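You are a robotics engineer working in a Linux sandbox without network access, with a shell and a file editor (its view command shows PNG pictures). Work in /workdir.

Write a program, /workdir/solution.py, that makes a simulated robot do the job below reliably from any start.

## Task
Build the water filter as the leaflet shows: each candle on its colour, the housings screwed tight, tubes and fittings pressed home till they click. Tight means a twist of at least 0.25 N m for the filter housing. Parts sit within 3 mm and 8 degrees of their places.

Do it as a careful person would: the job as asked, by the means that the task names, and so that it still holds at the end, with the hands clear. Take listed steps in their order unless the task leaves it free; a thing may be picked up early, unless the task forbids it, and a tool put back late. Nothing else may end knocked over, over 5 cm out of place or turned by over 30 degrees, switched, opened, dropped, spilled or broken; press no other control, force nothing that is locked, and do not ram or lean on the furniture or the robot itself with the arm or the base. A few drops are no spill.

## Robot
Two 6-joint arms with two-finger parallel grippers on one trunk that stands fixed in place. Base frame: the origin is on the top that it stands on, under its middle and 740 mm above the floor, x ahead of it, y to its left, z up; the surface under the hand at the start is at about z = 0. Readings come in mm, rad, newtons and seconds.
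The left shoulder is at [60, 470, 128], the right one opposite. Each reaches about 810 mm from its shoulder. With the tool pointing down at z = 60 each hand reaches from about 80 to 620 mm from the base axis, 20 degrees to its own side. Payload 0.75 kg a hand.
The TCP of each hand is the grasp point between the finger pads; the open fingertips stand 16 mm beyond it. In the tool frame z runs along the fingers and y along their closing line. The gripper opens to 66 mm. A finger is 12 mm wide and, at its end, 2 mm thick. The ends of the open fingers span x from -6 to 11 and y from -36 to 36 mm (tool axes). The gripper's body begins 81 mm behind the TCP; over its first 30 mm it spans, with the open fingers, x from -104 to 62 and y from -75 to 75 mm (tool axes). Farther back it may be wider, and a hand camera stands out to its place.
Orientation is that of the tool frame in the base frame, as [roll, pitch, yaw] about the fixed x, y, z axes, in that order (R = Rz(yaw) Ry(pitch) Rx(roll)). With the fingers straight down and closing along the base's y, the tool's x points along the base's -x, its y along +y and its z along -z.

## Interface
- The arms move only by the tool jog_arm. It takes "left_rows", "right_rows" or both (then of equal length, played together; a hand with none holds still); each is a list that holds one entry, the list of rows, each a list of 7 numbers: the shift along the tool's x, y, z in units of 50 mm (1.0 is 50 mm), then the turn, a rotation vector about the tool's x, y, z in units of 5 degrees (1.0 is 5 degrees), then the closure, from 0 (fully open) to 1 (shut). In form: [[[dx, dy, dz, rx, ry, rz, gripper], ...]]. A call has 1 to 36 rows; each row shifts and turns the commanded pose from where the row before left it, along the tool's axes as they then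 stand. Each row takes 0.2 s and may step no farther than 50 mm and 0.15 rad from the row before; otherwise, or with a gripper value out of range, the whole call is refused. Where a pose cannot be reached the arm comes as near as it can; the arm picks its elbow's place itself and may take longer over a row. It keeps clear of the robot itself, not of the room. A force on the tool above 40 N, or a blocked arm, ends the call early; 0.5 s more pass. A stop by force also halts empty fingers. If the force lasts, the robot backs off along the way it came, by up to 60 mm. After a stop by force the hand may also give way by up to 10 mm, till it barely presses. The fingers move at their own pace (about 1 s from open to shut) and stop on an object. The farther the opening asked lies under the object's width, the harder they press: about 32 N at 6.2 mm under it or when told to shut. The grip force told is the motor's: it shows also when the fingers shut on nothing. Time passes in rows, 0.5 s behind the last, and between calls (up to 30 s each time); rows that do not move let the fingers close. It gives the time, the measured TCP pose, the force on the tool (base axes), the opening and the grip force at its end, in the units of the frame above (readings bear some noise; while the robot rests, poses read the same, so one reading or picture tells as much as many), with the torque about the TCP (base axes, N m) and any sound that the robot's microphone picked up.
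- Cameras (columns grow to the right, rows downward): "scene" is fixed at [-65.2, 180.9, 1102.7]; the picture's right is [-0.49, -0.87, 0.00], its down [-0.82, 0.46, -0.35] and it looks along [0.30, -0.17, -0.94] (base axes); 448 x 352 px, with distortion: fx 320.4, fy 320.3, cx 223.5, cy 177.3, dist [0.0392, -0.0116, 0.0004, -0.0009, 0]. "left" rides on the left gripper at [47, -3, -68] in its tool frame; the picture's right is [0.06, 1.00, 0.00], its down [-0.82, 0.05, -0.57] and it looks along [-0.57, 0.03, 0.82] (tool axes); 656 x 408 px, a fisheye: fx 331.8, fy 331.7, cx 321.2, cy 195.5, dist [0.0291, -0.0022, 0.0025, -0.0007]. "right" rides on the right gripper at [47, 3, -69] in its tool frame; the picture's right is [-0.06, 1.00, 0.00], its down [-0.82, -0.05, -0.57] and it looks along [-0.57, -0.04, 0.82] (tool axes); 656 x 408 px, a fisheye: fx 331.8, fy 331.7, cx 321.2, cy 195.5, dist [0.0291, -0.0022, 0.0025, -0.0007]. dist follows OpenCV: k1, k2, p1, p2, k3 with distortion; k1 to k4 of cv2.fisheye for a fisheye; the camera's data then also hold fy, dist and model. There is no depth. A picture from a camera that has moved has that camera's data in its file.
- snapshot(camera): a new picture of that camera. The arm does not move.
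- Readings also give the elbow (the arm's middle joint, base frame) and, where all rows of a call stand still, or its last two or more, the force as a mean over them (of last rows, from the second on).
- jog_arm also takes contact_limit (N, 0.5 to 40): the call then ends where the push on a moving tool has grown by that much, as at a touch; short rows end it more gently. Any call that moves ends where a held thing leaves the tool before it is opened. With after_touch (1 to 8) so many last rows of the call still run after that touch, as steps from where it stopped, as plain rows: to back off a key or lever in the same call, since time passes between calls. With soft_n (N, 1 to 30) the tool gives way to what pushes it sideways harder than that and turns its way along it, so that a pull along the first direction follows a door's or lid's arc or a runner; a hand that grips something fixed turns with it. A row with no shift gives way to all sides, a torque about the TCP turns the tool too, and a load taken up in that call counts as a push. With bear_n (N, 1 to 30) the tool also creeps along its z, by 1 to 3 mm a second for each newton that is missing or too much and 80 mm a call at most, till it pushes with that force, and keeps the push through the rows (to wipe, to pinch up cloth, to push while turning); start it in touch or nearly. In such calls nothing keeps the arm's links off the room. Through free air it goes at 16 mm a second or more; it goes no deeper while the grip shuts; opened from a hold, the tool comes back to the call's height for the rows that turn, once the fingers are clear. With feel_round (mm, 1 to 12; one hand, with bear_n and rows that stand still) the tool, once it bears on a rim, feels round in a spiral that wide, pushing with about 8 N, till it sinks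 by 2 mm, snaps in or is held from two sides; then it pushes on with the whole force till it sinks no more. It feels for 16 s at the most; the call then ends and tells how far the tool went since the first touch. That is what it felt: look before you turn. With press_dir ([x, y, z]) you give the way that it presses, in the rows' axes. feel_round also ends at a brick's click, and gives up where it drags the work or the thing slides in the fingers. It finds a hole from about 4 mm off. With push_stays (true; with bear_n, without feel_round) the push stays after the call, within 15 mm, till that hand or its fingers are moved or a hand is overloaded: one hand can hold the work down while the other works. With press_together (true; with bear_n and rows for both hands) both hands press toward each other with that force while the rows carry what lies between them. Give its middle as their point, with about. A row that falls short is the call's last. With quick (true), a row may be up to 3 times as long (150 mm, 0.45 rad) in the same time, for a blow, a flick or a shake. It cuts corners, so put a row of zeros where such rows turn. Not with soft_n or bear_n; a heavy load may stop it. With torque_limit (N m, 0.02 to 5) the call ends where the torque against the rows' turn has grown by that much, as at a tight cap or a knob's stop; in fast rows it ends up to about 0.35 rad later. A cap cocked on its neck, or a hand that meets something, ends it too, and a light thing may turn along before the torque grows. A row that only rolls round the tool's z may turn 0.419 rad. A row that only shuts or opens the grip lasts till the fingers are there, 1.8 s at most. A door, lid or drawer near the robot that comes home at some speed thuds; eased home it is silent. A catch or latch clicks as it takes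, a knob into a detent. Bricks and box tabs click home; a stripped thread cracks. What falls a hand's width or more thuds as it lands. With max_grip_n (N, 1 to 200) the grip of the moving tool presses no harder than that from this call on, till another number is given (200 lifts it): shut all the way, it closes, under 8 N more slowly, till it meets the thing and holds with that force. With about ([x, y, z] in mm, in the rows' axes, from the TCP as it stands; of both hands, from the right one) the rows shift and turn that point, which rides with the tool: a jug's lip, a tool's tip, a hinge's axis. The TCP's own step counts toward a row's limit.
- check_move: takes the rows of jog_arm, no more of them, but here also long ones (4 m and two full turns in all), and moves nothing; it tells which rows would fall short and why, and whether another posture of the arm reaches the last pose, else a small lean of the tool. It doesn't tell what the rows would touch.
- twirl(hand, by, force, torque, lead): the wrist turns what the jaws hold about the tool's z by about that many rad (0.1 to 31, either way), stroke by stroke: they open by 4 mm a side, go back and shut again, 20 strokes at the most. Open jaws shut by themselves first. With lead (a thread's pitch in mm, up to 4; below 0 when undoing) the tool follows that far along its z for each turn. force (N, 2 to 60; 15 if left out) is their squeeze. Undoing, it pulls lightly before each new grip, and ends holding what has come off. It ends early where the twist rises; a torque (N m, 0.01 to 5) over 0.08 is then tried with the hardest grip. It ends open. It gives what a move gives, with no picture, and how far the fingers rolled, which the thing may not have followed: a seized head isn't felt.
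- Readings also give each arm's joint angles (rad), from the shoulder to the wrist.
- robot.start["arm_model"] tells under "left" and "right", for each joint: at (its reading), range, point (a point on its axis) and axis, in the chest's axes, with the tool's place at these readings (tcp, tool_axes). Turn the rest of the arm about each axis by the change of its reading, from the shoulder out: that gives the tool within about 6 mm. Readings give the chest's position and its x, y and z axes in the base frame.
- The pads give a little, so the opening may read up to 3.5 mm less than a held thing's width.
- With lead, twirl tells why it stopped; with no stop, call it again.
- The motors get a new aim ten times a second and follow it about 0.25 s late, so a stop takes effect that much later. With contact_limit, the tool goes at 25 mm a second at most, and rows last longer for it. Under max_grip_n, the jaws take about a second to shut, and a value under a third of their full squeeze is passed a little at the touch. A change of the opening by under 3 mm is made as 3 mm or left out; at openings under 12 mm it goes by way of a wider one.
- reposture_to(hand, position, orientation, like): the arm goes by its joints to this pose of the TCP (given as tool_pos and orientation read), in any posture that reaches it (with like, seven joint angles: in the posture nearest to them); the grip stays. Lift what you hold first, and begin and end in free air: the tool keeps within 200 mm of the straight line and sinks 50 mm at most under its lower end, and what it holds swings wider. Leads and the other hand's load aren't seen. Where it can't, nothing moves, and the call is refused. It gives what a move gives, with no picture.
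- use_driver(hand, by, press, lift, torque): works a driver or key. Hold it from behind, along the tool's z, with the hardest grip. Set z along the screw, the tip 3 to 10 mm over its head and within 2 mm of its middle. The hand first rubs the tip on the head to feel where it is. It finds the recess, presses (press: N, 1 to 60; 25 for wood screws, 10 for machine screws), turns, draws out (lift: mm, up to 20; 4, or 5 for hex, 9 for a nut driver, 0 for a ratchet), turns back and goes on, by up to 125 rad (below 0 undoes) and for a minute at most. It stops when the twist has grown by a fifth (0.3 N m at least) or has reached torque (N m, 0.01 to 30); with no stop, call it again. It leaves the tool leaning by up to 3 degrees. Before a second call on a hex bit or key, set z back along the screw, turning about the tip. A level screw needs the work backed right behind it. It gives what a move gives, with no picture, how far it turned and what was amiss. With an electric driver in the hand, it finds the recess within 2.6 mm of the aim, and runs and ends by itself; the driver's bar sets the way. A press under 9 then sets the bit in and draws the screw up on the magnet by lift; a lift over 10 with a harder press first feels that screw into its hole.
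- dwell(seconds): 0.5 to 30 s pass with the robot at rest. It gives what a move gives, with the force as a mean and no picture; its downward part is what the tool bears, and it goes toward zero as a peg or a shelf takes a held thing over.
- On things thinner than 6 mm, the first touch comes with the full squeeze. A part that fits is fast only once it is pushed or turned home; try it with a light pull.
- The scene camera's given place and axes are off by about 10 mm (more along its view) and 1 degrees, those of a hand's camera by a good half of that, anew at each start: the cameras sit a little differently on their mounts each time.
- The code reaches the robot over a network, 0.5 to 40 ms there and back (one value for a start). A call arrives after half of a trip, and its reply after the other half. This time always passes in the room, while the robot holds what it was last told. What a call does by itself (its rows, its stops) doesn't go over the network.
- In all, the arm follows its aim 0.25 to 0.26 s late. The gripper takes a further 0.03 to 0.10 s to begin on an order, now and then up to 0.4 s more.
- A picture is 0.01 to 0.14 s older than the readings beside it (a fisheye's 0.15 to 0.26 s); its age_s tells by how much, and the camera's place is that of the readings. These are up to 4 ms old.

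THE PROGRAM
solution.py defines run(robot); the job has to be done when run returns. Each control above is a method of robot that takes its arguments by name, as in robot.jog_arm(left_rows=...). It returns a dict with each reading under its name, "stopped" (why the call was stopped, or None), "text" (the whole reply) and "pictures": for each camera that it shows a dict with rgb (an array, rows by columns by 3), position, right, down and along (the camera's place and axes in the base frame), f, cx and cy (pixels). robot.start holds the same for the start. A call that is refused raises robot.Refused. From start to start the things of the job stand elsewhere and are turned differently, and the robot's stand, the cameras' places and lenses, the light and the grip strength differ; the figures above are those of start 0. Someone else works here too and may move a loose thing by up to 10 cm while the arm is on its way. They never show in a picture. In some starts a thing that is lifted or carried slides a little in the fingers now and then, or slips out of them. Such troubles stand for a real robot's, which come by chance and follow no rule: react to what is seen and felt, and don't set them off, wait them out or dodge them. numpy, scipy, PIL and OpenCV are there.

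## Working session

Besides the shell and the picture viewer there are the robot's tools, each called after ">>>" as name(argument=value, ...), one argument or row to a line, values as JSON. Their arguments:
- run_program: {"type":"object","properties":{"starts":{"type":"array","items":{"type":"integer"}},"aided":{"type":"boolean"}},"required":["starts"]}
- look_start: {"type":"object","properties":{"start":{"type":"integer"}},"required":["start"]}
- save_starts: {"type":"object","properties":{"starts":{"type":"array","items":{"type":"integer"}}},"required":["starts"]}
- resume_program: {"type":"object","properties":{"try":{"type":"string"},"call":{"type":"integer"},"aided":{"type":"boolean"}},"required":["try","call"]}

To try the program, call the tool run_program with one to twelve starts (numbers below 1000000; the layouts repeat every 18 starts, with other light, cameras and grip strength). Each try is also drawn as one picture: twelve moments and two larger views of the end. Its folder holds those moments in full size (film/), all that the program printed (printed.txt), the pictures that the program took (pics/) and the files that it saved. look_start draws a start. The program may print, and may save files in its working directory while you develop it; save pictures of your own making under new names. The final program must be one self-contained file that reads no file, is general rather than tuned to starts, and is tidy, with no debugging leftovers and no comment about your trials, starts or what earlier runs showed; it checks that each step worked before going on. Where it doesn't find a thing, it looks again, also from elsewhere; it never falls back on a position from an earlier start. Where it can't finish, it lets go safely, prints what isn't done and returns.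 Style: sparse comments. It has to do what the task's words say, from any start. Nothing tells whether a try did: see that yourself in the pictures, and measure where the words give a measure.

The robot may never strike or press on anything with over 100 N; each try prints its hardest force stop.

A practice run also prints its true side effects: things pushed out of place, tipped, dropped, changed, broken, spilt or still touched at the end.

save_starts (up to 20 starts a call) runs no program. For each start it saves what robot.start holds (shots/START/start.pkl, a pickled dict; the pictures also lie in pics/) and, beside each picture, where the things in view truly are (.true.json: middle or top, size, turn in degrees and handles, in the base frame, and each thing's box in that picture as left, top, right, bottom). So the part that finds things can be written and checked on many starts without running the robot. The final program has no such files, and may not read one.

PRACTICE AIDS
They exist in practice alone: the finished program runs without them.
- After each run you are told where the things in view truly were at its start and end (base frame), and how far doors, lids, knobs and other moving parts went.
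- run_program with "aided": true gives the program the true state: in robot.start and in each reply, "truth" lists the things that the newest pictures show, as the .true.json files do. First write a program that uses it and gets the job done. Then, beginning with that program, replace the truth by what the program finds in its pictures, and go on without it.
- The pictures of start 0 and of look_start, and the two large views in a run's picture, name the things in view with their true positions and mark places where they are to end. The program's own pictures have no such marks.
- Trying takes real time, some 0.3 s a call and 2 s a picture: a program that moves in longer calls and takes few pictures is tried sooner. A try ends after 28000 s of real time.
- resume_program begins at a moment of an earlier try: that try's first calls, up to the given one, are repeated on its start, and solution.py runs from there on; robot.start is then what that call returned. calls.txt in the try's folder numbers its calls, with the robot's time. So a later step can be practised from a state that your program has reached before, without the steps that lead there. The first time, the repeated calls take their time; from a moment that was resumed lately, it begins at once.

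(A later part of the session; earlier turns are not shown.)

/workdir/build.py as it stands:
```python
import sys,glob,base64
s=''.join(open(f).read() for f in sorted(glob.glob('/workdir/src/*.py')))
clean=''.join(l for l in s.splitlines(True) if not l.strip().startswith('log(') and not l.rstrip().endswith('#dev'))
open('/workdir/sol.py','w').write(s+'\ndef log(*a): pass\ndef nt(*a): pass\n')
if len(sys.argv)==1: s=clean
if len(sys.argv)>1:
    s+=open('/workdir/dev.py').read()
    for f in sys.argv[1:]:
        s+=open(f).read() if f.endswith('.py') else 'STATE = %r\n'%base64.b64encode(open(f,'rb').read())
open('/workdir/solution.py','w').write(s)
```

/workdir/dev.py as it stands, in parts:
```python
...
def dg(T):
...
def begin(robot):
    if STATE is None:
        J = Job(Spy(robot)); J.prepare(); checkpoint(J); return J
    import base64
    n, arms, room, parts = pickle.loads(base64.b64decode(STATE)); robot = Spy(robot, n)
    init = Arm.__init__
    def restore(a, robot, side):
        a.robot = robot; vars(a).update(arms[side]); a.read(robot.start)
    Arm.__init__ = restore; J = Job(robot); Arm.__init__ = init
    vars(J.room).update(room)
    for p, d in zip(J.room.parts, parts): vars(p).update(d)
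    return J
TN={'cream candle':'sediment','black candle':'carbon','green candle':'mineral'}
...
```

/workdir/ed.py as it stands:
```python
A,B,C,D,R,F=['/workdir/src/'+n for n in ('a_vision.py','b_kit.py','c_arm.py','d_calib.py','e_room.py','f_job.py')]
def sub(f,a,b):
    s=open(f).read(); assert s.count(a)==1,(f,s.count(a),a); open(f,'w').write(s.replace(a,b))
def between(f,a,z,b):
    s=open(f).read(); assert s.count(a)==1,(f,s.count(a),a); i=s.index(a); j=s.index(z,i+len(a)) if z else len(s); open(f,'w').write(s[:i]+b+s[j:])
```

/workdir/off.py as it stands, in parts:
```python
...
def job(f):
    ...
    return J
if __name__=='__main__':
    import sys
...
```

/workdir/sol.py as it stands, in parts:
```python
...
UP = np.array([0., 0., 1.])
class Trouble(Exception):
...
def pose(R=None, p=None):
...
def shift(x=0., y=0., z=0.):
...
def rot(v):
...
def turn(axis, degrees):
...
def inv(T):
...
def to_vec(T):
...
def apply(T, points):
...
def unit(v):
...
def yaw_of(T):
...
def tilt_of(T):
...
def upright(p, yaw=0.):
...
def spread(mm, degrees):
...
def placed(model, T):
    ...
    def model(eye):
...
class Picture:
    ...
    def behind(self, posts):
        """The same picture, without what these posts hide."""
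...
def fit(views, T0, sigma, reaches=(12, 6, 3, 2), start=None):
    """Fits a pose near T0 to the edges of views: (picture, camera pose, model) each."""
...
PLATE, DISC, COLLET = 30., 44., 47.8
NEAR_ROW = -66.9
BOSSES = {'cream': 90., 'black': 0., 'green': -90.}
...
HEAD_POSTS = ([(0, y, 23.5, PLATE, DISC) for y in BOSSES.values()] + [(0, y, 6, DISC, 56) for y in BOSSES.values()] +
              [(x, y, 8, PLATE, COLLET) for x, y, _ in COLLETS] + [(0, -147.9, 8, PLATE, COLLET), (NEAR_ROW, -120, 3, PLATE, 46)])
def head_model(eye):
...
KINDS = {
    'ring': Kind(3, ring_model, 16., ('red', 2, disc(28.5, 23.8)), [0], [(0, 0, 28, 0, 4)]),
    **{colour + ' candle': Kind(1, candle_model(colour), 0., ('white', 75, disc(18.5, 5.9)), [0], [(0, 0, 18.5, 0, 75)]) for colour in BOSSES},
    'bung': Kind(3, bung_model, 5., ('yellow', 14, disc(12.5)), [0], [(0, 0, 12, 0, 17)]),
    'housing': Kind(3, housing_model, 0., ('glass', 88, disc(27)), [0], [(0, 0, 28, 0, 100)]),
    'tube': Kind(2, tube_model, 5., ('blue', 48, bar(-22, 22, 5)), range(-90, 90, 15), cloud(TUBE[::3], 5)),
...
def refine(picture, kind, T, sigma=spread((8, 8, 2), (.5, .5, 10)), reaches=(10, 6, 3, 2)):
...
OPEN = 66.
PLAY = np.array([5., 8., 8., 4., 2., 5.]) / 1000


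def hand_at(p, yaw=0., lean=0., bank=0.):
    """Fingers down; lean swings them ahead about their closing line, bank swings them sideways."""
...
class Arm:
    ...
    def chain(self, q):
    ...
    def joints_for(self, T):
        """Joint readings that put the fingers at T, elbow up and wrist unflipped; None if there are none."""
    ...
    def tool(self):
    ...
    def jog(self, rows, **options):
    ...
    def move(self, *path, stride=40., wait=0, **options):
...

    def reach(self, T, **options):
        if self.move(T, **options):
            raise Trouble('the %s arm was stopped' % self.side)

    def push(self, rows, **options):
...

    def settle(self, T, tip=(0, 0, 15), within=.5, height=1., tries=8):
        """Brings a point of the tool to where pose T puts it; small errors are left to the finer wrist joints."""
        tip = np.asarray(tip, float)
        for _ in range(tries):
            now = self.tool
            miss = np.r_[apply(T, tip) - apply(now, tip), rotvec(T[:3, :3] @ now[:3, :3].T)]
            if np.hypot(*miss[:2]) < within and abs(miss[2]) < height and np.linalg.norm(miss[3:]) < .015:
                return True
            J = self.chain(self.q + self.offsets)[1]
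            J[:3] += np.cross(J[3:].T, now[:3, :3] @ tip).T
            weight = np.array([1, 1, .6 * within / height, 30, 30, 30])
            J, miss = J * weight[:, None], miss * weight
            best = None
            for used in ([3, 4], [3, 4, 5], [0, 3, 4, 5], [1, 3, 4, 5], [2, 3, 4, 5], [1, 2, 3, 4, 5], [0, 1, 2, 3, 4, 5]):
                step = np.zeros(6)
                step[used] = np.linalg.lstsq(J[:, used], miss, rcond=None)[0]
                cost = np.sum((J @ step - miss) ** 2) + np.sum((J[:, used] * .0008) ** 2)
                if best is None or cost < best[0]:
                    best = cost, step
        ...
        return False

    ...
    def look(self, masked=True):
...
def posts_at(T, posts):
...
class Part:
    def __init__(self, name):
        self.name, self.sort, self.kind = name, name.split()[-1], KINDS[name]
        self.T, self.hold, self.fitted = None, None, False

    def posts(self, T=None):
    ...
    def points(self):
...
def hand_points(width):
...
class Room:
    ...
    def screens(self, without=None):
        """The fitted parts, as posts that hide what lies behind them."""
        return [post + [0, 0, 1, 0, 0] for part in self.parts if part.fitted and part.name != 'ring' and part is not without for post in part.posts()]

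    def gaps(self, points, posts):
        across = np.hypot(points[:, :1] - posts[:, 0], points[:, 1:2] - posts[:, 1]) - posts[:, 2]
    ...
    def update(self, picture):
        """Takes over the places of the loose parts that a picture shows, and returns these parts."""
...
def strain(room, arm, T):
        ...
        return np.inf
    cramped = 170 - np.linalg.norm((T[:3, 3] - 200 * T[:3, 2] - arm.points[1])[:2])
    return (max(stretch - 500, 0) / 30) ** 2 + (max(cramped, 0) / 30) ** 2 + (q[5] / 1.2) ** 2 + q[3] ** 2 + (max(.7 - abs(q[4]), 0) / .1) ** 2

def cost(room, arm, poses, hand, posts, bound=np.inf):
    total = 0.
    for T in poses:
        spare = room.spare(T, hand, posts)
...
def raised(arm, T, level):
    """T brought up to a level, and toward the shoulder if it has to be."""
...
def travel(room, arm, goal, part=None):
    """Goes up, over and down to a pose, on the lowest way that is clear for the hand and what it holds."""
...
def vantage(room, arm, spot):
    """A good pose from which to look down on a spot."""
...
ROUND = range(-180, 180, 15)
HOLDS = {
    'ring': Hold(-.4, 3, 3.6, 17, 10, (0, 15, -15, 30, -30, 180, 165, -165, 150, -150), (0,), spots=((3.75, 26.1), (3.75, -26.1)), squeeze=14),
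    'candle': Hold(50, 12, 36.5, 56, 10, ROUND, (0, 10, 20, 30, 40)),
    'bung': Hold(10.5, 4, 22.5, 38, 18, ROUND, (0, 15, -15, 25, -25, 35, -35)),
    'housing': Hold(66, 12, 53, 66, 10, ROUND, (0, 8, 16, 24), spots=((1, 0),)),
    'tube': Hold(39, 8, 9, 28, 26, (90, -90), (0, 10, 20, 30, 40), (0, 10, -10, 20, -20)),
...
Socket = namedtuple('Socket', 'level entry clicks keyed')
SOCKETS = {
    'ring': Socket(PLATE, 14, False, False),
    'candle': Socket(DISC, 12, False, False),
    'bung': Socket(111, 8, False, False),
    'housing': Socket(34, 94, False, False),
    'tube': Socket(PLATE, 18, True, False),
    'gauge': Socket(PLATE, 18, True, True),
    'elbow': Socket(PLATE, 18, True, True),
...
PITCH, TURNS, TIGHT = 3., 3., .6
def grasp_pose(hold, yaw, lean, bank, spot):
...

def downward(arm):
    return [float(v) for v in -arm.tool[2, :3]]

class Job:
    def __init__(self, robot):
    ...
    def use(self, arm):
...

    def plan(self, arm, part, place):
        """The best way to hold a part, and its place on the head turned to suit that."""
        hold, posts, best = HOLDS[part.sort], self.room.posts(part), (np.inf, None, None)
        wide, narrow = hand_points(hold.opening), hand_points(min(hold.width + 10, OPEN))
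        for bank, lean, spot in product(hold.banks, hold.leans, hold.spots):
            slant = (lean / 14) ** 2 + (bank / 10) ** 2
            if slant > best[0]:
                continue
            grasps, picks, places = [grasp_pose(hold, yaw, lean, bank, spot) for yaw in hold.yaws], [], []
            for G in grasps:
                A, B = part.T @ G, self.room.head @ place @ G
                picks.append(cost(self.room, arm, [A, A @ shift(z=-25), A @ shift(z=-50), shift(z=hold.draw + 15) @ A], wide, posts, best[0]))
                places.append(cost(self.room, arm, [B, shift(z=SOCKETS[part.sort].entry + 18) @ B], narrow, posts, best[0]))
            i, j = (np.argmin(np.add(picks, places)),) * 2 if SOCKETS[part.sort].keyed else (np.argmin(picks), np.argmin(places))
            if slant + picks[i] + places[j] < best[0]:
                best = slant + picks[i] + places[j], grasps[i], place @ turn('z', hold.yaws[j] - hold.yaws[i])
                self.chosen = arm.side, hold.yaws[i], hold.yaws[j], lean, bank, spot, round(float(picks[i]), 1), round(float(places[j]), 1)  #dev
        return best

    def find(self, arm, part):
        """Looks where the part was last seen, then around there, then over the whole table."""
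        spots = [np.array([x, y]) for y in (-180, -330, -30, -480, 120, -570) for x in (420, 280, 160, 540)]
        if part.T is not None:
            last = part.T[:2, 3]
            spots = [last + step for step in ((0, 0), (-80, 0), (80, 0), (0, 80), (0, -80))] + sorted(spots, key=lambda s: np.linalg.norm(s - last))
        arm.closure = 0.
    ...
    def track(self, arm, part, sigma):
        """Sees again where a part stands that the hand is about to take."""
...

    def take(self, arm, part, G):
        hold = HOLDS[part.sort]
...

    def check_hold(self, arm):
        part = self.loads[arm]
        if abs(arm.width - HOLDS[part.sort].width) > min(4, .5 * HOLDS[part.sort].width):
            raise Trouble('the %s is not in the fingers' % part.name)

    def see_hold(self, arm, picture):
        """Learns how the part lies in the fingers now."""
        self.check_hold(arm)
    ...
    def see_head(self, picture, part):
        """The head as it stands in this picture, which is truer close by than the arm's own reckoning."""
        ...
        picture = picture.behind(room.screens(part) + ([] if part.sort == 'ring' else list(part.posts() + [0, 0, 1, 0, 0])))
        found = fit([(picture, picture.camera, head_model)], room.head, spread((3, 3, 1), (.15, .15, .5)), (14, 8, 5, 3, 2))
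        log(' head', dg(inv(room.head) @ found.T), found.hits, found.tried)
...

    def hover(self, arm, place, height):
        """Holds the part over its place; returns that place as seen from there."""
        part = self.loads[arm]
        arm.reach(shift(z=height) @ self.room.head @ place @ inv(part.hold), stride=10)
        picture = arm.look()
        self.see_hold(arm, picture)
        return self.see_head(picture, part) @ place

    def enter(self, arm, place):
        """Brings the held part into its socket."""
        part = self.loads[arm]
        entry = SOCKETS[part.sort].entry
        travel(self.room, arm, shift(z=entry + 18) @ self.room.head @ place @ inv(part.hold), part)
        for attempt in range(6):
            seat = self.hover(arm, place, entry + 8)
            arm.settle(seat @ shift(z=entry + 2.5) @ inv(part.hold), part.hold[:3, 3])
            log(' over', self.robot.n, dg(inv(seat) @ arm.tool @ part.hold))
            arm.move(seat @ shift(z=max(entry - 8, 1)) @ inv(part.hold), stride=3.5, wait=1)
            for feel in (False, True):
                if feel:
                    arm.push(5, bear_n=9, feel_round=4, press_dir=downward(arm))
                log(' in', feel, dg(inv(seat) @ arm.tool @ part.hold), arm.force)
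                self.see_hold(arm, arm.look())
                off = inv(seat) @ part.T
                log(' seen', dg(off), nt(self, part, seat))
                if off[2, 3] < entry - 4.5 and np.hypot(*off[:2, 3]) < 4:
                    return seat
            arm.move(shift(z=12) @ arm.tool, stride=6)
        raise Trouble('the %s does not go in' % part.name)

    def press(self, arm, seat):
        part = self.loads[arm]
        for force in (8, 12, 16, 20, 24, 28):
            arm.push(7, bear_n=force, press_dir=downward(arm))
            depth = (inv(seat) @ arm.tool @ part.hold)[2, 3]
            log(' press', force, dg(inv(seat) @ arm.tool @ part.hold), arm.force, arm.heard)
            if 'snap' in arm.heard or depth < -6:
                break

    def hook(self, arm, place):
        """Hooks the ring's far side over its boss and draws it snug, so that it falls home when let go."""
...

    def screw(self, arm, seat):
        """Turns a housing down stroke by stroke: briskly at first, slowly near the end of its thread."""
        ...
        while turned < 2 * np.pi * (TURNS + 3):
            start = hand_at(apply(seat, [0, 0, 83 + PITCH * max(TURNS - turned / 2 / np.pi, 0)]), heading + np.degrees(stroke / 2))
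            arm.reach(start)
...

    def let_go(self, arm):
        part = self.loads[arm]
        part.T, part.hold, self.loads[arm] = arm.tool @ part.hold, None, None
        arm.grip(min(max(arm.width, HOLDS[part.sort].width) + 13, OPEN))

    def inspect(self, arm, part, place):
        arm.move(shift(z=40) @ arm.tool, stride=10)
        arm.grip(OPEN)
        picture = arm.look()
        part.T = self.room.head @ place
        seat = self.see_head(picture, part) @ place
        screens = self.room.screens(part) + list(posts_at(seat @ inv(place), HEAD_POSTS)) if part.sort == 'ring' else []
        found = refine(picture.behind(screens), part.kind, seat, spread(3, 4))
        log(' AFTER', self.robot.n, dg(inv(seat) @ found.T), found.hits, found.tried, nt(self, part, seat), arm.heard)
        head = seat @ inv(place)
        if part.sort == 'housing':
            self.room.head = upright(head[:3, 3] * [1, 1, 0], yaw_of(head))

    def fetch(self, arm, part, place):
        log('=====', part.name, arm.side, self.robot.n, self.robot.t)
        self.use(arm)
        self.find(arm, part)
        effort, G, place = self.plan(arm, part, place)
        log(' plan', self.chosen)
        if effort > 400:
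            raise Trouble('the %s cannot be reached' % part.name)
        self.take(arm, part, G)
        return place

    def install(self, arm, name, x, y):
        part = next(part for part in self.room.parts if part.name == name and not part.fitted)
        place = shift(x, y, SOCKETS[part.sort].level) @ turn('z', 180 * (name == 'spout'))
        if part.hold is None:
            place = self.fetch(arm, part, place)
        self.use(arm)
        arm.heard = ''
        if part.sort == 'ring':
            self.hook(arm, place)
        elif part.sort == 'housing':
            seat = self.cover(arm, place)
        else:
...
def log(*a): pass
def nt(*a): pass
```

View /workdir/v/a.png

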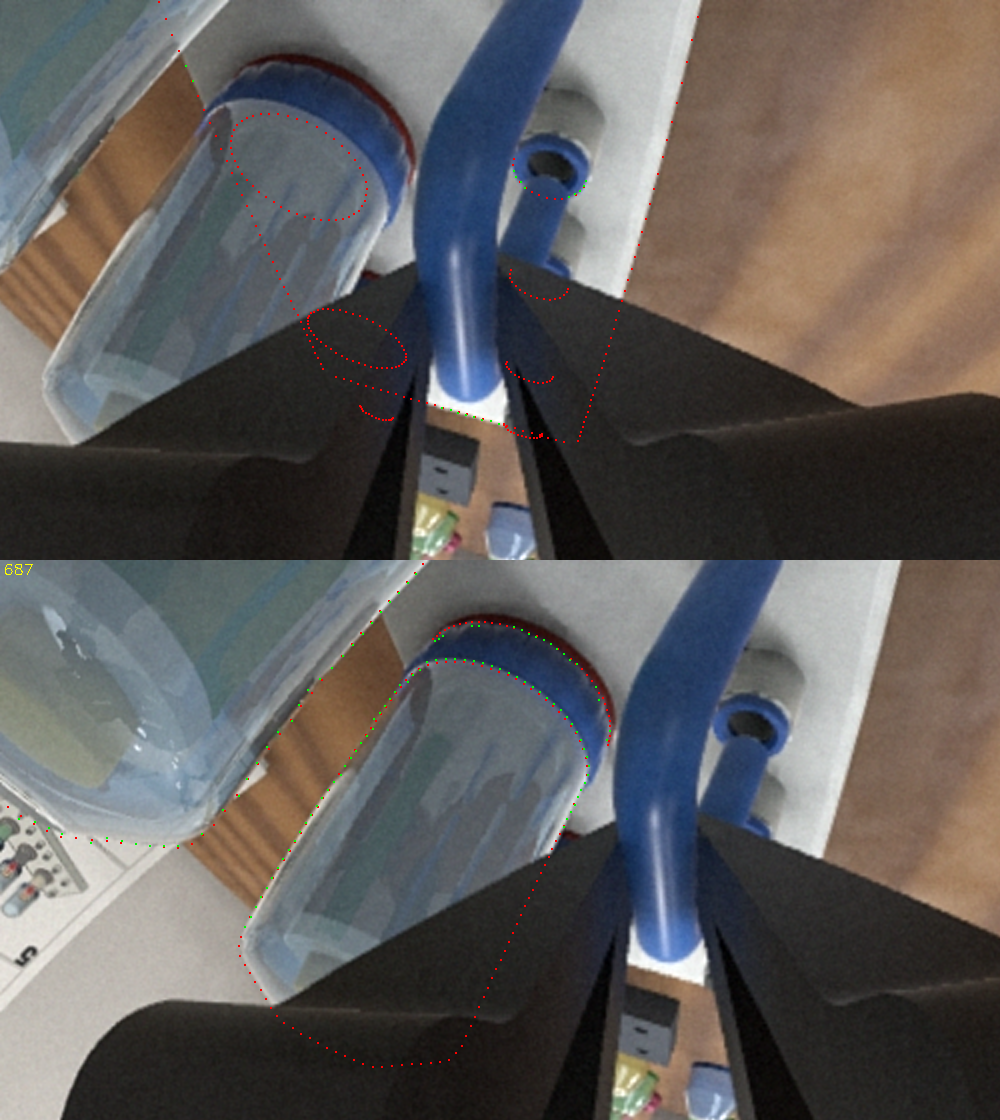

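```bash
cd /workdir && cat > /tmp/e.py <<'E'
from ed import *
sub(C,"PLAY = np.array([5., 8., 8., 4., 2., 5.]) / 1000\n","PLAY = np.array([5., 8., 8., 4., 2., 5.]) / 1000\nSTIFFNESS = np.array([320., 320., 320., 55., 55., 55.]) * 1000\n")
sub(C,"    def settle(self","""    def bear(self, force, point):
        \"\"\"Winds the soft joints up so that a point of the tool pushes with this force alone.\"\"\"
        T, J = self.chain(self.q)
        wanted = np.r_[force + self.force, np.cross(T[:3, :3] @ point, force) + 1000 * self.torque]
        self.jog(self.rows(T, self.chain(self.q + J.T @ wanted / STIFFNESS)[0], 3.))
        self.slack = np.zeros(6)

    def may_go(self, T):
        \"\"\"Whether the robot lets the hand come down to T, which it may refuse beside its own plinth.\"\"\"
        inward = (self.points[1] - T[:3, 3]) * [1, 1, 0]
        if np.linalg.norm(inward) > 230:
            return True
        T = pose(p=3 * unit(inward) - 2 * UP) @ T
        goals = [self.joints_for(goal) for goal in (shift(z=200 - T[2, 3]) @ T, T @ shift(z=-50), T)]
        if any(q is None for q in goals):
            return False
        poses = [self.chain(q)[0] for q in (*np.linspace(self.q, goals[0], 4), *goals[1:])]
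        rows = [[*map(float, to_vec(inv(a) @ b) / spread(50, 5)), .4] for a, b in zip(poses, poses[1:])]
        return 'fall short' not in self.robot.check_move(**{self.side + '_rows': [rows]})['text']

    def settle(self""")
sub(R,"        self.T, self.hold, self.fitted = None, None, False\n","        self.T = self.hold = self.place = None\n        self.fitted = self.done = False\n        self.slide = np.eye(4)\n")
between(R,"    cramped = 170","\n\ndef cost","""    wrist, *flanks = np.linalg.norm((apply(T, [(0, 0, -200), (0, 57, -49), (0, 0, -49), (0, -57, -49)]) - arm.points[1])[:, :2], axis=1)
    excess = np.maximum([(stretch - 500) / 30, (170 - wrist) / 30, (150 - min(flanks)) / 7, (.7 - abs(q[4])) / .1], 0)
    return np.sum(excess ** 2) + (q[5] / 1.2) ** 2 + q[3] ** 2
""".replace('flanks','sides'))
sub(R,"    def gaps(self","""    def assembly(self, eye):
        \"\"\"The edges of the head and of the housings that are tight on it.\"\"\"
        housings = [placed(housing_model, part.place) for part in self.parts if part.done and part.name == 'housing']
        return head_model(eye) + [edge for model in housings for edge in model(eye)]

    def move_head(self, T):
        T = upright(T[:3, 3] * [1, 1, 0], yaw_of(T))
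        for part in self.parts:
            if part.fitted:
                part.T = T @ inv(self.head) @ part.T
        self.head = T

    def gaps(self""")
sub(R,"[post + [0, 0, 1, 0, 0] for part in self.parts if part.fitted and part.name != 'ring' and part is not without for post in part.posts()]",
 "[post + ([0, 0, -2.5, 0, -11] if part.name == 'housing' else [0, 0, 1, 0, 0])\n                for part in self.parts if part.fitted and part.name != 'ring' and part is not without for post in part.posts()]")
sub(F,"(0, 15, -15, 30, -30, 180, 165, -165, 150, -150), (0,), spots","(0, 15, -15, 30, -30, 180, 165, -165, 150, -150), (0, 8, -8), spots")
between(F,"    def plan(self","    def find(self",'''    def plan(self, arm, part, place):
        """The effort and the best way to hold a part, and its place on the head turned to suit that."""
        hold, socket, posts, ways, bound = HOLDS[part.sort], SOCKETS[part.sort], self.room.posts(part), [], 400
        wide, narrow = hand_points(hold.opening), hand_points(min(hold.width + 10, OPEN))
        seat = self.room.head @ place @ shift(z=socket.entry + 3 if part.sort == 'ring' else 0)
        for bank, lean, spot in product(hold.banks, hold.leans, hold.spots):
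            slant = (lean / (3 if part.sort == 'ring' else 14)) ** 2 + (bank / 10) ** 2
            grasps, picks, places = [grasp_pose(hold, yaw, lean, bank, spot) for yaw in hold.yaws], [], []
            for G in grasps:
                A, B = part.T @ G, seat @ G
                stops = [A, A @ shift(z=-50), part.slide @ A, shift(z=hold.draw + 15) @ part.slide @ A]
                picks.append(cost(self.room, arm, stops, wide, posts, bound - slant))
                places.append(cost(self.room, arm, [B, shift(z=socket.entry + 18) @ B], narrow, posts, bound - slant))
            for i, G in enumerate(grasps):
                j = i if socket.keyed else np.argmin(places)
                ways.append((slant + picks[i] + places[j], G, place @ turn('z', hold.yaws[j] - hold.yaws[i])))
                ways[-1] += ((arm.side, hold.yaws[i], hold.yaws[j], lean, bank, spot, round(float(picks[i]), 1), round(float(places[j]), 1)),)  #dev
                bound = min(bound, ways[-1][0] + 10)
        for way in sorted(ways, key=lambda way: way[0])[:15]:
            if way[0] < bound and arm.may_go(part.T @ way[1]) and arm.may_go(part.slide @ part.T @ way[1]):
                self.chosen, way = way[3], way[:3]  #dev
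                return way
        return np.inf, None, None

''')
between(F,"    def take(self","    def check_hold",'''    def grasp(self, arm, part, place):
        """Takes hold of a part so that it can go to a place."""
        hold = HOLDS[part.sort]
        _, G, part.place = self.plan(arm, part, place)
        if G is None:
            raise Trouble('the %s cannot be reached' % part.name)
        log(' plan', self.chosen)
        arm.closure = 1 - hold.opening / OPEN
        travel(self.room, arm, part.T @ G @ shift(z=-50))
        self.track(arm, part, spread((8, 8, .5), (.3, .3, 0.01 if hold.yaws is ROUND or part.sort == 'ring' else 8)))
        arm.reach(part.T @ G @ shift(z=-28), part.T @ G @ shift(z=-8), stride=12)
        self.track(arm, part, spread((2, 2, .5), (.3, .3, 0.01 if hold.yaws is ROUND or part.sort == 'ring' else 2)))
        arm.settle(part.T @ G, within=1.3, height=.7, tries=5)
        log(' at', dg(inv(part.T @ G) @ arm.tool))
        if np.linalg.norm((inv(part.T @ G) @ arm.tool)[:3, 3]) > 5:
            raise Trouble('the hand does not get to the %s' % part.name)
        part.hold = inv(arm.tool) @ part.T
        part.hold = shift(y=-apply(part.hold @ G, [0, 0, 15 - hold.bite])[1]) @ part.hold
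        self.loads[arm], part.fitted = part, False
        arm.grip(0, max_grip_n=hold.squeeze)
        log(' width', arm.width, arm.reply[arm.side + '_finger_force'])
        self.check_hold(arm)
        if part.slide[:3, 3].any():
            slide, part.slide = part.slide, np.eye(4)
            arm.reach(slide @ arm.tool, stride=7)

    def take(self, arm, part, place):
        self.grasp(arm, part, place)
        arm.reach(shift(z=HOLDS[part.sort].draw + 15) @ arm.tool, stride=8)
        self.check_hold(arm)

''')
sub(C,"    def reach(self, T, **options):\n        if self.move(T, **options):","    def reach(self, *path, **options):\n        if self.move(*path, **options):")
sub(F,"            raise Trouble('the %s is not in the fingers' % part.name)\n\n    def see_hold","            raise Trouble('the %s is not in the fingers' % part.name)\n        part.T = arm.tool @ part.hold\n\n    def see_hold")
sub(F,"found = fit([(picture, picture.camera, head_model)], room.head, spread((3, 3, 1)","found = fit([(picture, picture.camera, room.assembly)], room.head, spread((3, 3, 1)")
between(F,"    def hover(self","    def screw(self",'''    def hover(self, arm, place, height):
        """Holds the part over its place; returns that place as seen from there."""
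        part = self.loads[arm]
        self.check_hold(arm)
        arm.reach(shift(z=height) @ self.room.head @ place @ inv(part.hold), stride=10)
        picture = arm.look()
        self.see_hold(arm, picture)
        return self.see_head(picture, part) @ place

    def enter(self, arm, part):
        """Brings the held part into its socket."""
        entry = SOCKETS[part.sort].entry
        travel(self.room, arm, shift(z=entry + 18) @ self.room.head @ part.place @ inv(part.hold), part)
        for _ in range(4):
            seat = self.hover(arm, part.place, entry + 8)
            arm.settle(seat @ shift(z=entry + 2.5) @ inv(part.hold), part.hold[:3, 3])
            log(' over', self.robot.n, dg(inv(seat) @ arm.tool @ part.hold))
            arm.move(seat @ shift(z=max(entry - 8, 1)) @ inv(part.hold), stride=3.5, wait=1)
            log(' in', dg(inv(seat) @ arm.tool @ part.hold), arm.force)
            if (inv(seat) @ arm.tool @ part.hold)[2, 3] > entry - 5:
                arm.push(5, bear_n=9, feel_round=4, press_dir=[float(v) for v in -arm.tool[2, :3]])
                log(' felt', dg(inv(seat) @ arm.tool @ part.hold), arm.force)
            self.see_hold(arm, arm.look())
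            off = inv(seat) @ part.T
            log(' seen', dg(off), nt(self, part, seat))
            if off[2, 3] < entry - 4.5 and np.hypot(*off[:2, 3]) < 4:
                return seat
            arm.move(shift(z=12) @ arm.tool, stride=6)
        raise Trouble('the %s does not go in' % part.name)

    def press(self, arm, part, seat):
        """Presses the held part straight down, ever harder, till it clicks or is home."""
        clicks = SOCKETS[part.sort].clicks
        if (inv(seat) @ part.T)[2, 3] > 3:
            arm.move(seat @ shift(z=1.5) @ inv(part.hold), stride=3)
        for force in (10, 15, 20, 24, 28, 31, 33):
            arm.bear(-force * UP, part.hold[:3, 3])
            height = (inv(seat) @ arm.tool @ part.hold)[2, 3]
            log(' press', force, dg(inv(seat) @ arm.tool @ part.hold), arm.force, arm.heard, nt(self, part, seat))
            if 'snap' in arm.heard or height < -3.5 or not clicks and force >= 15 and height < .8:
                break
        arm.bear(-2 * UP, part.hold[:3, 3])

    def hook(self, arm, part):
        """Hooks the ring's far side over its boss and draws it snug, so that it falls home when let go."""
        grip = unit(apply(inv(part.hold), [3.75, 0, 13]) * [1, 1, 0])
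        dip = pose(p=26 * grip) @ pose(rot(np.radians(6) * np.cross(grip, UP))) @ pose(p=-26 * grip)
        travel(self.room, arm, shift(z=44) @ self.room.head @ part.place @ dip @ inv(part.hold), part)
        seat = self.hover(arm, part.place @ dip, 32) @ inv(dip)
        level = DISC + 1.2 - part.place[2, 3] - apply(inv(part.hold), [(-1.2, 0, 15), (8.7, 0, 15)])[:, 2].min()
        for slack, height, within in ((3, 7, 1.), (3, 0, 1.5), (-.5, 0, .6)):
            arm.settle(seat @ pose(p=(level + height) * UP - slack * grip) @ dip @ inv(part.hold), part.hold[:3, 3], within, 1., 5)
            log(' hook', self.robot.n, dg(inv(seat) @ arm.tool @ part.hold), grip, arm.force)
        self.check_hold(arm)

    def cover(self, arm, part):
        """Lowers a housing over its candle onto the thread."""
        travel(self.room, arm, shift(z=113) @ self.room.head @ part.place @ inv(part.hold), part)
        seat = self.hover(arm, part.place, 105)
        arm.settle(seat @ shift(z=98) @ inv(part.hold), part.hold[:3, 3], 1.5, 3)
        arm.reach(*(seat @ shift(z=height) @ inv(part.hold) for height in (75, 45)), stride=8)
        seat = self.hover(arm, part.place, 21)
        arm.settle(seat @ shift(z=15) @ inv(part.hold), part.hold[:3, 3], .6, 2)
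        log(' over', self.robot.n, dg(inv(seat) @ arm.tool @ part.hold), arm.force)
        arm.move(seat @ shift(z=7) @ inv(part.hold), stride=3, wait=1)
        log(' in', dg(inv(seat) @ arm.tool @ part.hold), arm.force)
        if (inv(seat) @ arm.tool @ part.hold)[2, 3] > 14:
            raise Trouble('the housing does not get down to its thread')
        return seat

''')
sub(F,"[0, 0, 83 + PITCH","[0, 0, 84 + PITCH")
between(F,"def downward(arm)","class Job","")
sub(F,"Socket(PLATE, 14, False, False)","Socket(30.8, 14, False, False)")
sub(F,"Socket(111, 8,","Socket(109.8, 9,")
sub(F,"Socket(34, 94,","Socket(32.7, 95,")
sub(F,"'tube': Socket(PLATE, 18,","'tube': Socket(29, 19,")
sub(F,"'gauge': Socket(PLATE, 18,","'gauge': Socket(29, 19,")
between(F,"    def let_go(self",None,'''    def let_go(self, arm):
        part = self.loads[arm]
        part.T, part.hold, self.loads[arm] = arm.tool @ part.hold, None, None
        arm.grip(min(max(arm.width, HOLDS[part.sort].width) + 12, OPEN))

    def inspect(self, arm, part):
        """Draws back and sees how far a part is from its place."""
        arm.move(shift(z=40) @ arm.tool, stride=10)
        arm.grip(OPEN)
        picture, room = arm.look(), self.room
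        part.T = room.head @ part.place
        head = self.see_head(picture, part)
        screens = room.screens(part) + (list(posts_at(head, HEAD_POSTS)) if part.sort == 'ring' else [])
        found = refine(picture.behind(screens), part.kind, head @ part.place, spread(3, 4))
        off = inv(head @ part.place) @ found.T
        log(' AFTER', part.sort, self.robot.n, dg(off), found.hits, found.tried, nt(self, part, found.T), arm.heard)
        if part.sort == 'housing':
            room.move_head(head)
        part.T = room.head @ part.place @ off
        part.fitted = found.hits > .35 * found.tried and np.hypot(*off[:2, 3]) < 3
        if not part.fitted:
            raise Trouble('the %s is not in its place' % part.name)
        return off

    def tamp(self, arm, part):
        """Presses a part that stands too high home with the fingertips; a ring is pressed on both sides of its boss."""
        ring, seat, posts = part.sort == 'ring', self.room.head @ part.place, self.room.posts(part)
        high = np.degrees(np.arctan2(part.T[1, 2], part.T[0, 2]))
        yaws = high + np.array([90, -90]) if ring else yaw_of(seat) + np.array(HOLDS[part.sort].yaws)
        top, width = apply(seat, [0, 0, 20] if ring else TOPS[part.sort]), 50.5 * ring
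        poses = [(lean, hand_at(top, yaw, lean) @ shift(-3.75, 0, -15)) for yaw in yaws for lean in (0, 10, 20)]
        T = min(poses, key=lambda p: (p[0] / 5) ** 2 + cost(self.room, arm, [p[1], shift(z=25) @ p[1]], hand_points(width), posts))[1]
        arm.closure = 1 - max(width, 30) / OPEN
        travel(self.room, arm, shift(z=25) @ T)
        T = self.see_head(arm.look(), part) @ inv(self.room.head) @ T
        arm.grip(width, max_grip_n=200)
        arm.settle(shift(z=4 if ring else 4 + max(part.T[2, 3] - seat[2, 3], 0)) @ T, within=.7)
        arm.move(shift(z=-14 if ring else 0) @ T, stride=3)
        foot = apply(inv(T), seat[:3, 3])
        for force in () if ring else (10, 17, 24, 30, 34, 36):
            if 'snap' not in arm.heard:
                arm.bear(force * unit(seat[:3, 3] - top), foot)
                log(' tamp', force, dg(inv(T) @ arm.tool), arm.force, arm.heard, nt(self, part, seat))
        arm.bear(-2 * UP, foot)

    def attempt(self, arm, part, place):
        """One go at fitting a part, from wherever it is now; tells whether it is home."""
        if part.fitted and part.sort != 'housing':
            self.tamp(arm, part)
        else:
            if part.hold is None and not part.fitted:
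                self.find(arm, part)
                self.take(arm, part, place)
            arm.heard, seat = '', self.room.head @ place
            if part.sort == 'ring':
                self.hook(arm, part)
            elif part.sort != 'housing':
                self.press(arm, part, self.enter(arm, part))
            elif not part.fitted:
                seat = self.cover(arm, part)
            if not part.fitted:
                self.let_go(arm)
                part.fitted = True
            if part.sort == 'housing':
                self.screw(arm, seat)
        off = self.inspect(arm, part)
        return off[2, 3] < 2.5 and tilt_of(off) < 6 and ('snap' in arm.heard or not SOCKETS[part.sort].clicks)

    def recover(self, arm):
        """Gets the hand out of the work after a mishap."""
        part = self.loads[arm]
        if part and not self.holds(arm):
            part.hold = self.loads[arm] = None
        if not self.loads[arm]:
            arm.grip(min(arm.width + 8, OPEN))
        if arm.tool[2, 3] < 215:
            arm.move(raised(arm, arm.tool, min(arm.tool[2, 3] + 110, 225)), stride=15)

    def install(self, name, x, y):
        place = shift(x, y, SOCKETS[name.split()[-1]].level) @ turn('z', 180 * (name == 'spout'))
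        part = next(part for part in self.room.parts if part.name == name and not part.done)
        arm = self.left if name in ('gauge', 'elbow') else self.right
        if name == 'tube' and part.T is not None:
            arm = min(self.loads, key=lambda arm: self.plan(arm, part, place)[0])
        log('=====', part.name, arm.side, self.robot.n, self.robot.t)
        for _ in range(3):
            try:
                self.use(arm)
                part.done = self.attempt(arm, part, place)
                if part.done:
                    return
            except Trouble as trouble:
                log(' TROUBLE', self.robot.n, trouble, nt(self, part, np.eye(4) if part.T is None else part.T))
                self.recover(arm)
        raise Trouble('the %s could not be fitted' % name)

    def free_bungs(self):
        """Slides the strip of bungs out of the corner beside the plinth; it is slid back with the last of them."""
        arm, parts, place = self.right, self.room.parts, shift(z=SOCKETS['bung'].level)
        bungs = [part for part in parts if part.name == 'bung']
        for bung in bungs:
            if bung.T is None:
                self.find(arm, bung)
        bungs.sort(key=lambda bung: bung.T[0, 3])
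        parts[:] = bungs + [part for part in parts if part not in bungs]
        self.find(arm, bungs[1])
        step, slide = pose(p=20 * unit((bungs[2].T - bungs[0].T)[:3, 3] * [1, 1, 0])), np.eye(4)
        for _ in range(6):
            if self.plan(arm, bungs[0], place)[0] < 16:
                break
            slide = step @ slide
            for bung in bungs:
                bung.T = step @ bung.T
        log('===== slide', slide[:3, 3])
        if slide[:3, 3].any():
            bungs[2].T, bungs[2].slide = inv(slide) @ bungs[2].T, slide
            for bung in bungs[:2]:
                bung.T = inv(slide) @ bung.T
            self.grasp(arm, bungs[2], place)
            self.let_go(arm)
            bungs[2].slide = inv(slide)
            for bung in bungs[:2]:
                bung.T = slide @ bung.T

    def pass_spout(self):
        """The left hand stands the spout in the empty inlet, where the right hand can reach it."""
        spout, left = self.room.parts[-1], self.left
        log('===== pass spout', self.robot.n)
        self.use(left)
        self.take(left, spout, shift(0, 147.9, PLATE + 1) @ turn('z', 20))
        self.enter(left, spout)
        left.move(shift(z=-5) @ left.tool, stride=3)
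        self.let_go(left)
        self.inspect(left, spout)
        self.use(self.right)
        self.take(self.right, spout, shift(0, -147.9, PLATE) @ turn('z', 180))

    def steps(self):
        for name in ('ring', 'candle', 'bung', 'housing'):
            for colour, y in BOSSES.items():
                yield colour + ' candle' if name == 'candle' else name, 0, y
        yield from (('tube', NEAR_ROW, -45), ('tube', NEAR_ROW, 45), ('gauge', NEAR_ROW, 120), ('elbow', 0, 147.9),
                    ('spout', 0, -147.9), ('knob', NEAR_ROW, -120))
''')
between(F,"    def check_hold(self","            raise","""    def holds(self, arm):
        width = HOLDS[self.loads[arm].sort].width
        return abs(arm.width - width) < min(4, .5 * width)

    def check_hold(self, arm):
        part = self.loads[arm]
        if not self.holds(arm):
""")
sub('/workdir/dev.py',"a.robot = robot; vars","a.robot = robot; a.heard = ''; vars")
sub('/workdir/dev.py',"    for p, d in zip(J.room.parts, parts): vars(p).update(d)\n","    for p, d in zip(J.room.parts, parts): vars(p).update(d); p.kind = KINDS[p.name]\n    J.loads[J.right] = next((p for p in J.room.parts if p.hold is not None), None); J.busy = J.left if J.left.tool[1, 3] < 350 else J.right\n")
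sub('/workdir/off.py',"vars(p).update(d)\n","vars(p).update(d); p.kind=KINDS[p.name]\n    J.loads={J.right:None,J.left:None}; J.busy=None\n")
E
PYTHONPATH=. python3 /tmp/e.py && python3 build.py && cat > dry.py <<'E'
import sys,time
from off import *
import sol
def drive(a,goals,*x,**k): a.q=goals[-1]; a.width=66*(1-a.closure)
Arm.drive=drive; Arm.may_go=lambda a,T:True
def dry(f,only=None):
    J=job(f); R=J.room; out=[]
    for a in (J.right,J.left): a.q=a.joints_for(hand_at([280,np.sign(a.points[0,1])*400,260]))
    def take(arms,part,place):
        t=time.time(); res=[]
        for a in arms: J.chosen=None; res.append((*J.plan(a,part,place),a,J.chosen))
        e,G,part.place,a,ch=min(res,key=lambda r:r[0])
        if e>12 or only: out.append('%s %s %s'%(part.sort,[round(r[0]) if r[0]<1e9 else 'inf' for r in res],ch and (ch[0][0],)+ch[1:5]+ch[6:]))
        if G is None: raise Trouble('noplan')
        J.use(a); a.closure=0
        T=vantage(R,a,part.T[:2,3])
        if T is None: out.append('NOVANTAGE')
        else: travel(R,a,T)
        h=HOLDS[part.sort]; a.closure=1-h.opening/66; travel(R,a,part.T@G@shift(z=-50)); part.hold=inv(G); J.loads[a]=part
        a.closure=1-h.width/66; a.move(shift(z=h.draw+15)@part.T@G); return a
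    def put(a,part):
        travel(R,a,shift(z=SOCKETS[part.sort].entry+18)@R.head@part.place@inv(part.hold),part)
        a.move(shift(z=40)@R.head@part.place@inv(part.hold)); part.T=R.head@part.place; part.hold=J.loads[a]=None
    for name,x,y in J.steps():
        part=next(p for p in R.parts if p.name==name and not p.done); place=shift(x,y,SOCKETS[part.sort].level)@turn('z',180*(name=='spout'))
        try:
            if only and part.sort not in only: raise Trouble('')
            if name=='elbow':
                s=R.parts[-1]; put(take([J.left],s,shift(0,147.9,31)@turn('z',20)),s); take([J.right],s,shift(0,-147.9,30)@turn('z',180))
            if part.T is None: raise Trouble('unknown')
            a=J.right if name=='spout' else take([J.right,J.left] if name in('tube','gauge') else [J.left] if name=='elbow' else [J.right],part,place)
            put(a,part)
        except Trouble as t:
            if str(t): out.append('!! %s %s'%(name,t))
        part.T=R.head@place; part.hold=None; part.fitted=part.done=True
        for a in J.loads:
            if J.loads[a] is part: J.loads[a]=None
    print(f.split('/')[1][9:],'|'.join(out).replace(', ',',').replace("'",''),flush=True)
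if __name__=='__main__':
    from multiprocessing import Pool
    from functools import partial
    Pool(2).map(partial(dry,only=sys.argv[1:]),sorted(glob.glob('runs/02[14]_*/s0061.pkl')),1)
E
time OMP_NUM_THREADS=1 python3 dry.py
```

```text
12 
3 bung [29] (r,30,60,-35,0,16.9,5.4)|bung [306] (r,30,45,-35,0,294.2,5.4)|!! bung there is no clear way for the right arm|!! knob there is no clear way for the right arm
0 tube [12,28] (r,90,90,30,-10,2.8,3.9)|knob [inf] None|!! knob noplan
1 bung [56] (r,45,15,-35,0,44.4,5.7)|!! bung there is no clear way for the right arm
10 bung [28] (r,30,30,-35,0,16.0,5.4)|tube [19,13] (l,-90,-90,20,10,0.9,9.0)
11 
13 !! black candle unknown|bung [22] (r,45,45,-35,0,10.7,5.4)|!! housing unknown
14 bung [15] (r,30,0,-25,0,5.4,5.9)
2 !! bung there is no clear way for the right arm|!! bung there is no clear way for the right arm
4 bung [48] (r,30,-30,-35,0,35.4,6.8)|!! bung unknown
6 bung [14] (r,15,-30,-25,0,3.4,7.0)|!! bung there is no clear way for the right arm|!! bung there is no clear way for the right arm|!! bung there is no clear way for the right arm|!! tube there is no clear way for the right arm|!! tube unknown
7 !! knob unknown
8 bung [34] (r,45,30,-35,0,22.7,5.4)|!! tube there is no clear way for the right arm
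9 tube [13,inf] (r,90,90,30,-10,2.9,4.7)|tube [12,14] (r,90,90,20,-10,7.3,1.9)multiprocessing.pool.RemoteTraceback: 
"""
Traceback (most recent call last):
  File "/workdir/dry.py", line 32, in dry
    put(a,part)
    ~~~^^^^^^^^
  File "/workdir/dry.py", line 22, in put
    travel(R,a,shift(z=SOCKETS[part.sort].entry+18)@R.head@part.place@inv(part.hold),part)
               ~~~~~~~~~~~~~~~~~~~~~~~~~~~~~~~~~~~~~~~~~~~^~~~~~~~~~~
ValueError: matmul: Input operand 1 does not have enough dimensions (has 0, gufunc core with signature (n?,k),(k,m?)->(n?,m?) requires 1)
"""

The above exception was the direct cause of the following exception:

Traceback (most recent call last):
  File "/workdir/dry.py", line 42, in <module>
    Pool(2).map(partial(dry,only=sys.argv[1:]),sorted(glob.glob('runs/02[14]_*/s0061.pkl')),1)
    ~~~~~~~~~~~^^^^^^^^^^^^^^^^^^^^^^^^^^^^^^^^^^^^^^^^^^^^^^^^^^^^^^^^^^^^^^^^^^^^^^^^^^^^^^^
ValueError: matmul: Input operand 1 does not have enough dimensions (has 0, gufunc core with signature (n?,k),(k,m?)->(n?,m?) requires 1)

real	4m20.984s
user	7m35.088s
sys	0m39.705s
```

```bash
cd /workdir && cat > /tmp/a.py <<'E'
import sys; sys.path.insert(0,'/workdir')
from off import *
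for f in sorted(glob.glob('runs/02[14]_*/s0061.pkl')):
    J=job(f); R=J.room; k=R.parts[-2]
    print(f[14:17], dg(inv(R.head)@R.leaflet[0])[[0,1,5]],R.leaflet[1],'wall',dg(inv(R.head)@R.wall)[[1,5]],'knob',None if k.T is None else dg(inv(R.head)@k.T)[:2], 'spout',dg(inv(R.head)@R.parts[-1].T))
E
python3 /tmp/a.py; python3 off.py 024_start0 2 25 28 31 34
```

```text
12/ [184.17  -9.2    9.5 ] 214.0 wall [-437.49  -89.5 ] knob [ 213.33 -286.57] spout [ 16.36 247.51   4.82  -3.25  -0.72   8.54]
3/s [227.79  47.43  -1.05] 214.0 wall [-437.37  -90.05] knob [  84.91 -399.35] spout [ 70.38 294.45   4.97  -3.37   0.22   3.04]
5/s [ 192.46 -104.13    0.44] 215.0 wall [-439.82  -89.56] knob [ 146.56 -363.61] spout [176.96 288.57   5.    -3.     0.08  -3.11]
0/s [182.41 -17.31 -10.59] 272.0 wall [-438.66  -90.59] knob [ 188.62 -275.95] spout [104.96 272.5    4.5   -3.     0.18  -6.72]
1/s [197.77 -47.73  -0.19] 270.0 wall [-436.04  -89.19] knob [  92.33 -397.72] spout [ 41.85 261.86   4.92  -2.86   0.26  -6.31]
10/ [202.58 -46.13  -3.67] 217.0 wall [-439.44  -89.67] knob [  75.26 -394.42] spout [205.89 300.38   5.    -2.99  -0.28  10.6 ]
11/ [186.07 -25.26   7.65] 262.0 wall [-438.33  -90.35] knob [ 170.2  -384.85] spout [128.87 295.26   4.02  -3.     0.01  -0.2 ]
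13/ [216.87  70.37  -1.57] 256.0 wall [-437.73  -89.57] knob [ 180.84 -379.  ] spout [154.38 257.7    5.47  -2.9    0.59  -1.09]
14/ [200.67   2.48  -2.96] 219.0 wall [-441.04  -89.96] knob [  56.59 -363.41] spout [  4.82 233.45   5.1   -1.6    1.81  -0.19]
2/s [183.18  -7.9    6.75] 214.0 wall [-441.24  -89.25] knob [  64.9  -377.88] spout [ 21.78 212.62   4.94  -3.45   0.36  -6.97]
4/s [180.43  83.06  -3.68] 216.0 wall [-440.11  -89.68] knob [ 204.71 -276.91] spout [121.04 276.12   5.    -2.47  -0.02   4.04]
6/s [163.14  46.55   3.38] 213.0 wall [-437.76  -89.62] knob [ 182.88 -348.83] spout [ -8.58 223.51   4.86  -2.68   0.46  -2.54]
7/s [195.88 -72.38   1.29] 215.0 wall [-440.49  -89.71] knob None spout [157.18 263.47   5.1   -3.55   0.21   0.05]
8/s [159.6   33.97  -4.06] 216.0 wall [-440.33  -90.06] knob [ 169.11 -304.96] spout [ -3.81 284.37   5.02  -3.1   -0.08  17.94]
9/s [204.38  59.87   0.25] 213.0 wall [-440.9   -89.75] knob [ 223.96 -313.57] spout [ 95.49 260.6    4.78  -3.18   1.11  -7.13]
```

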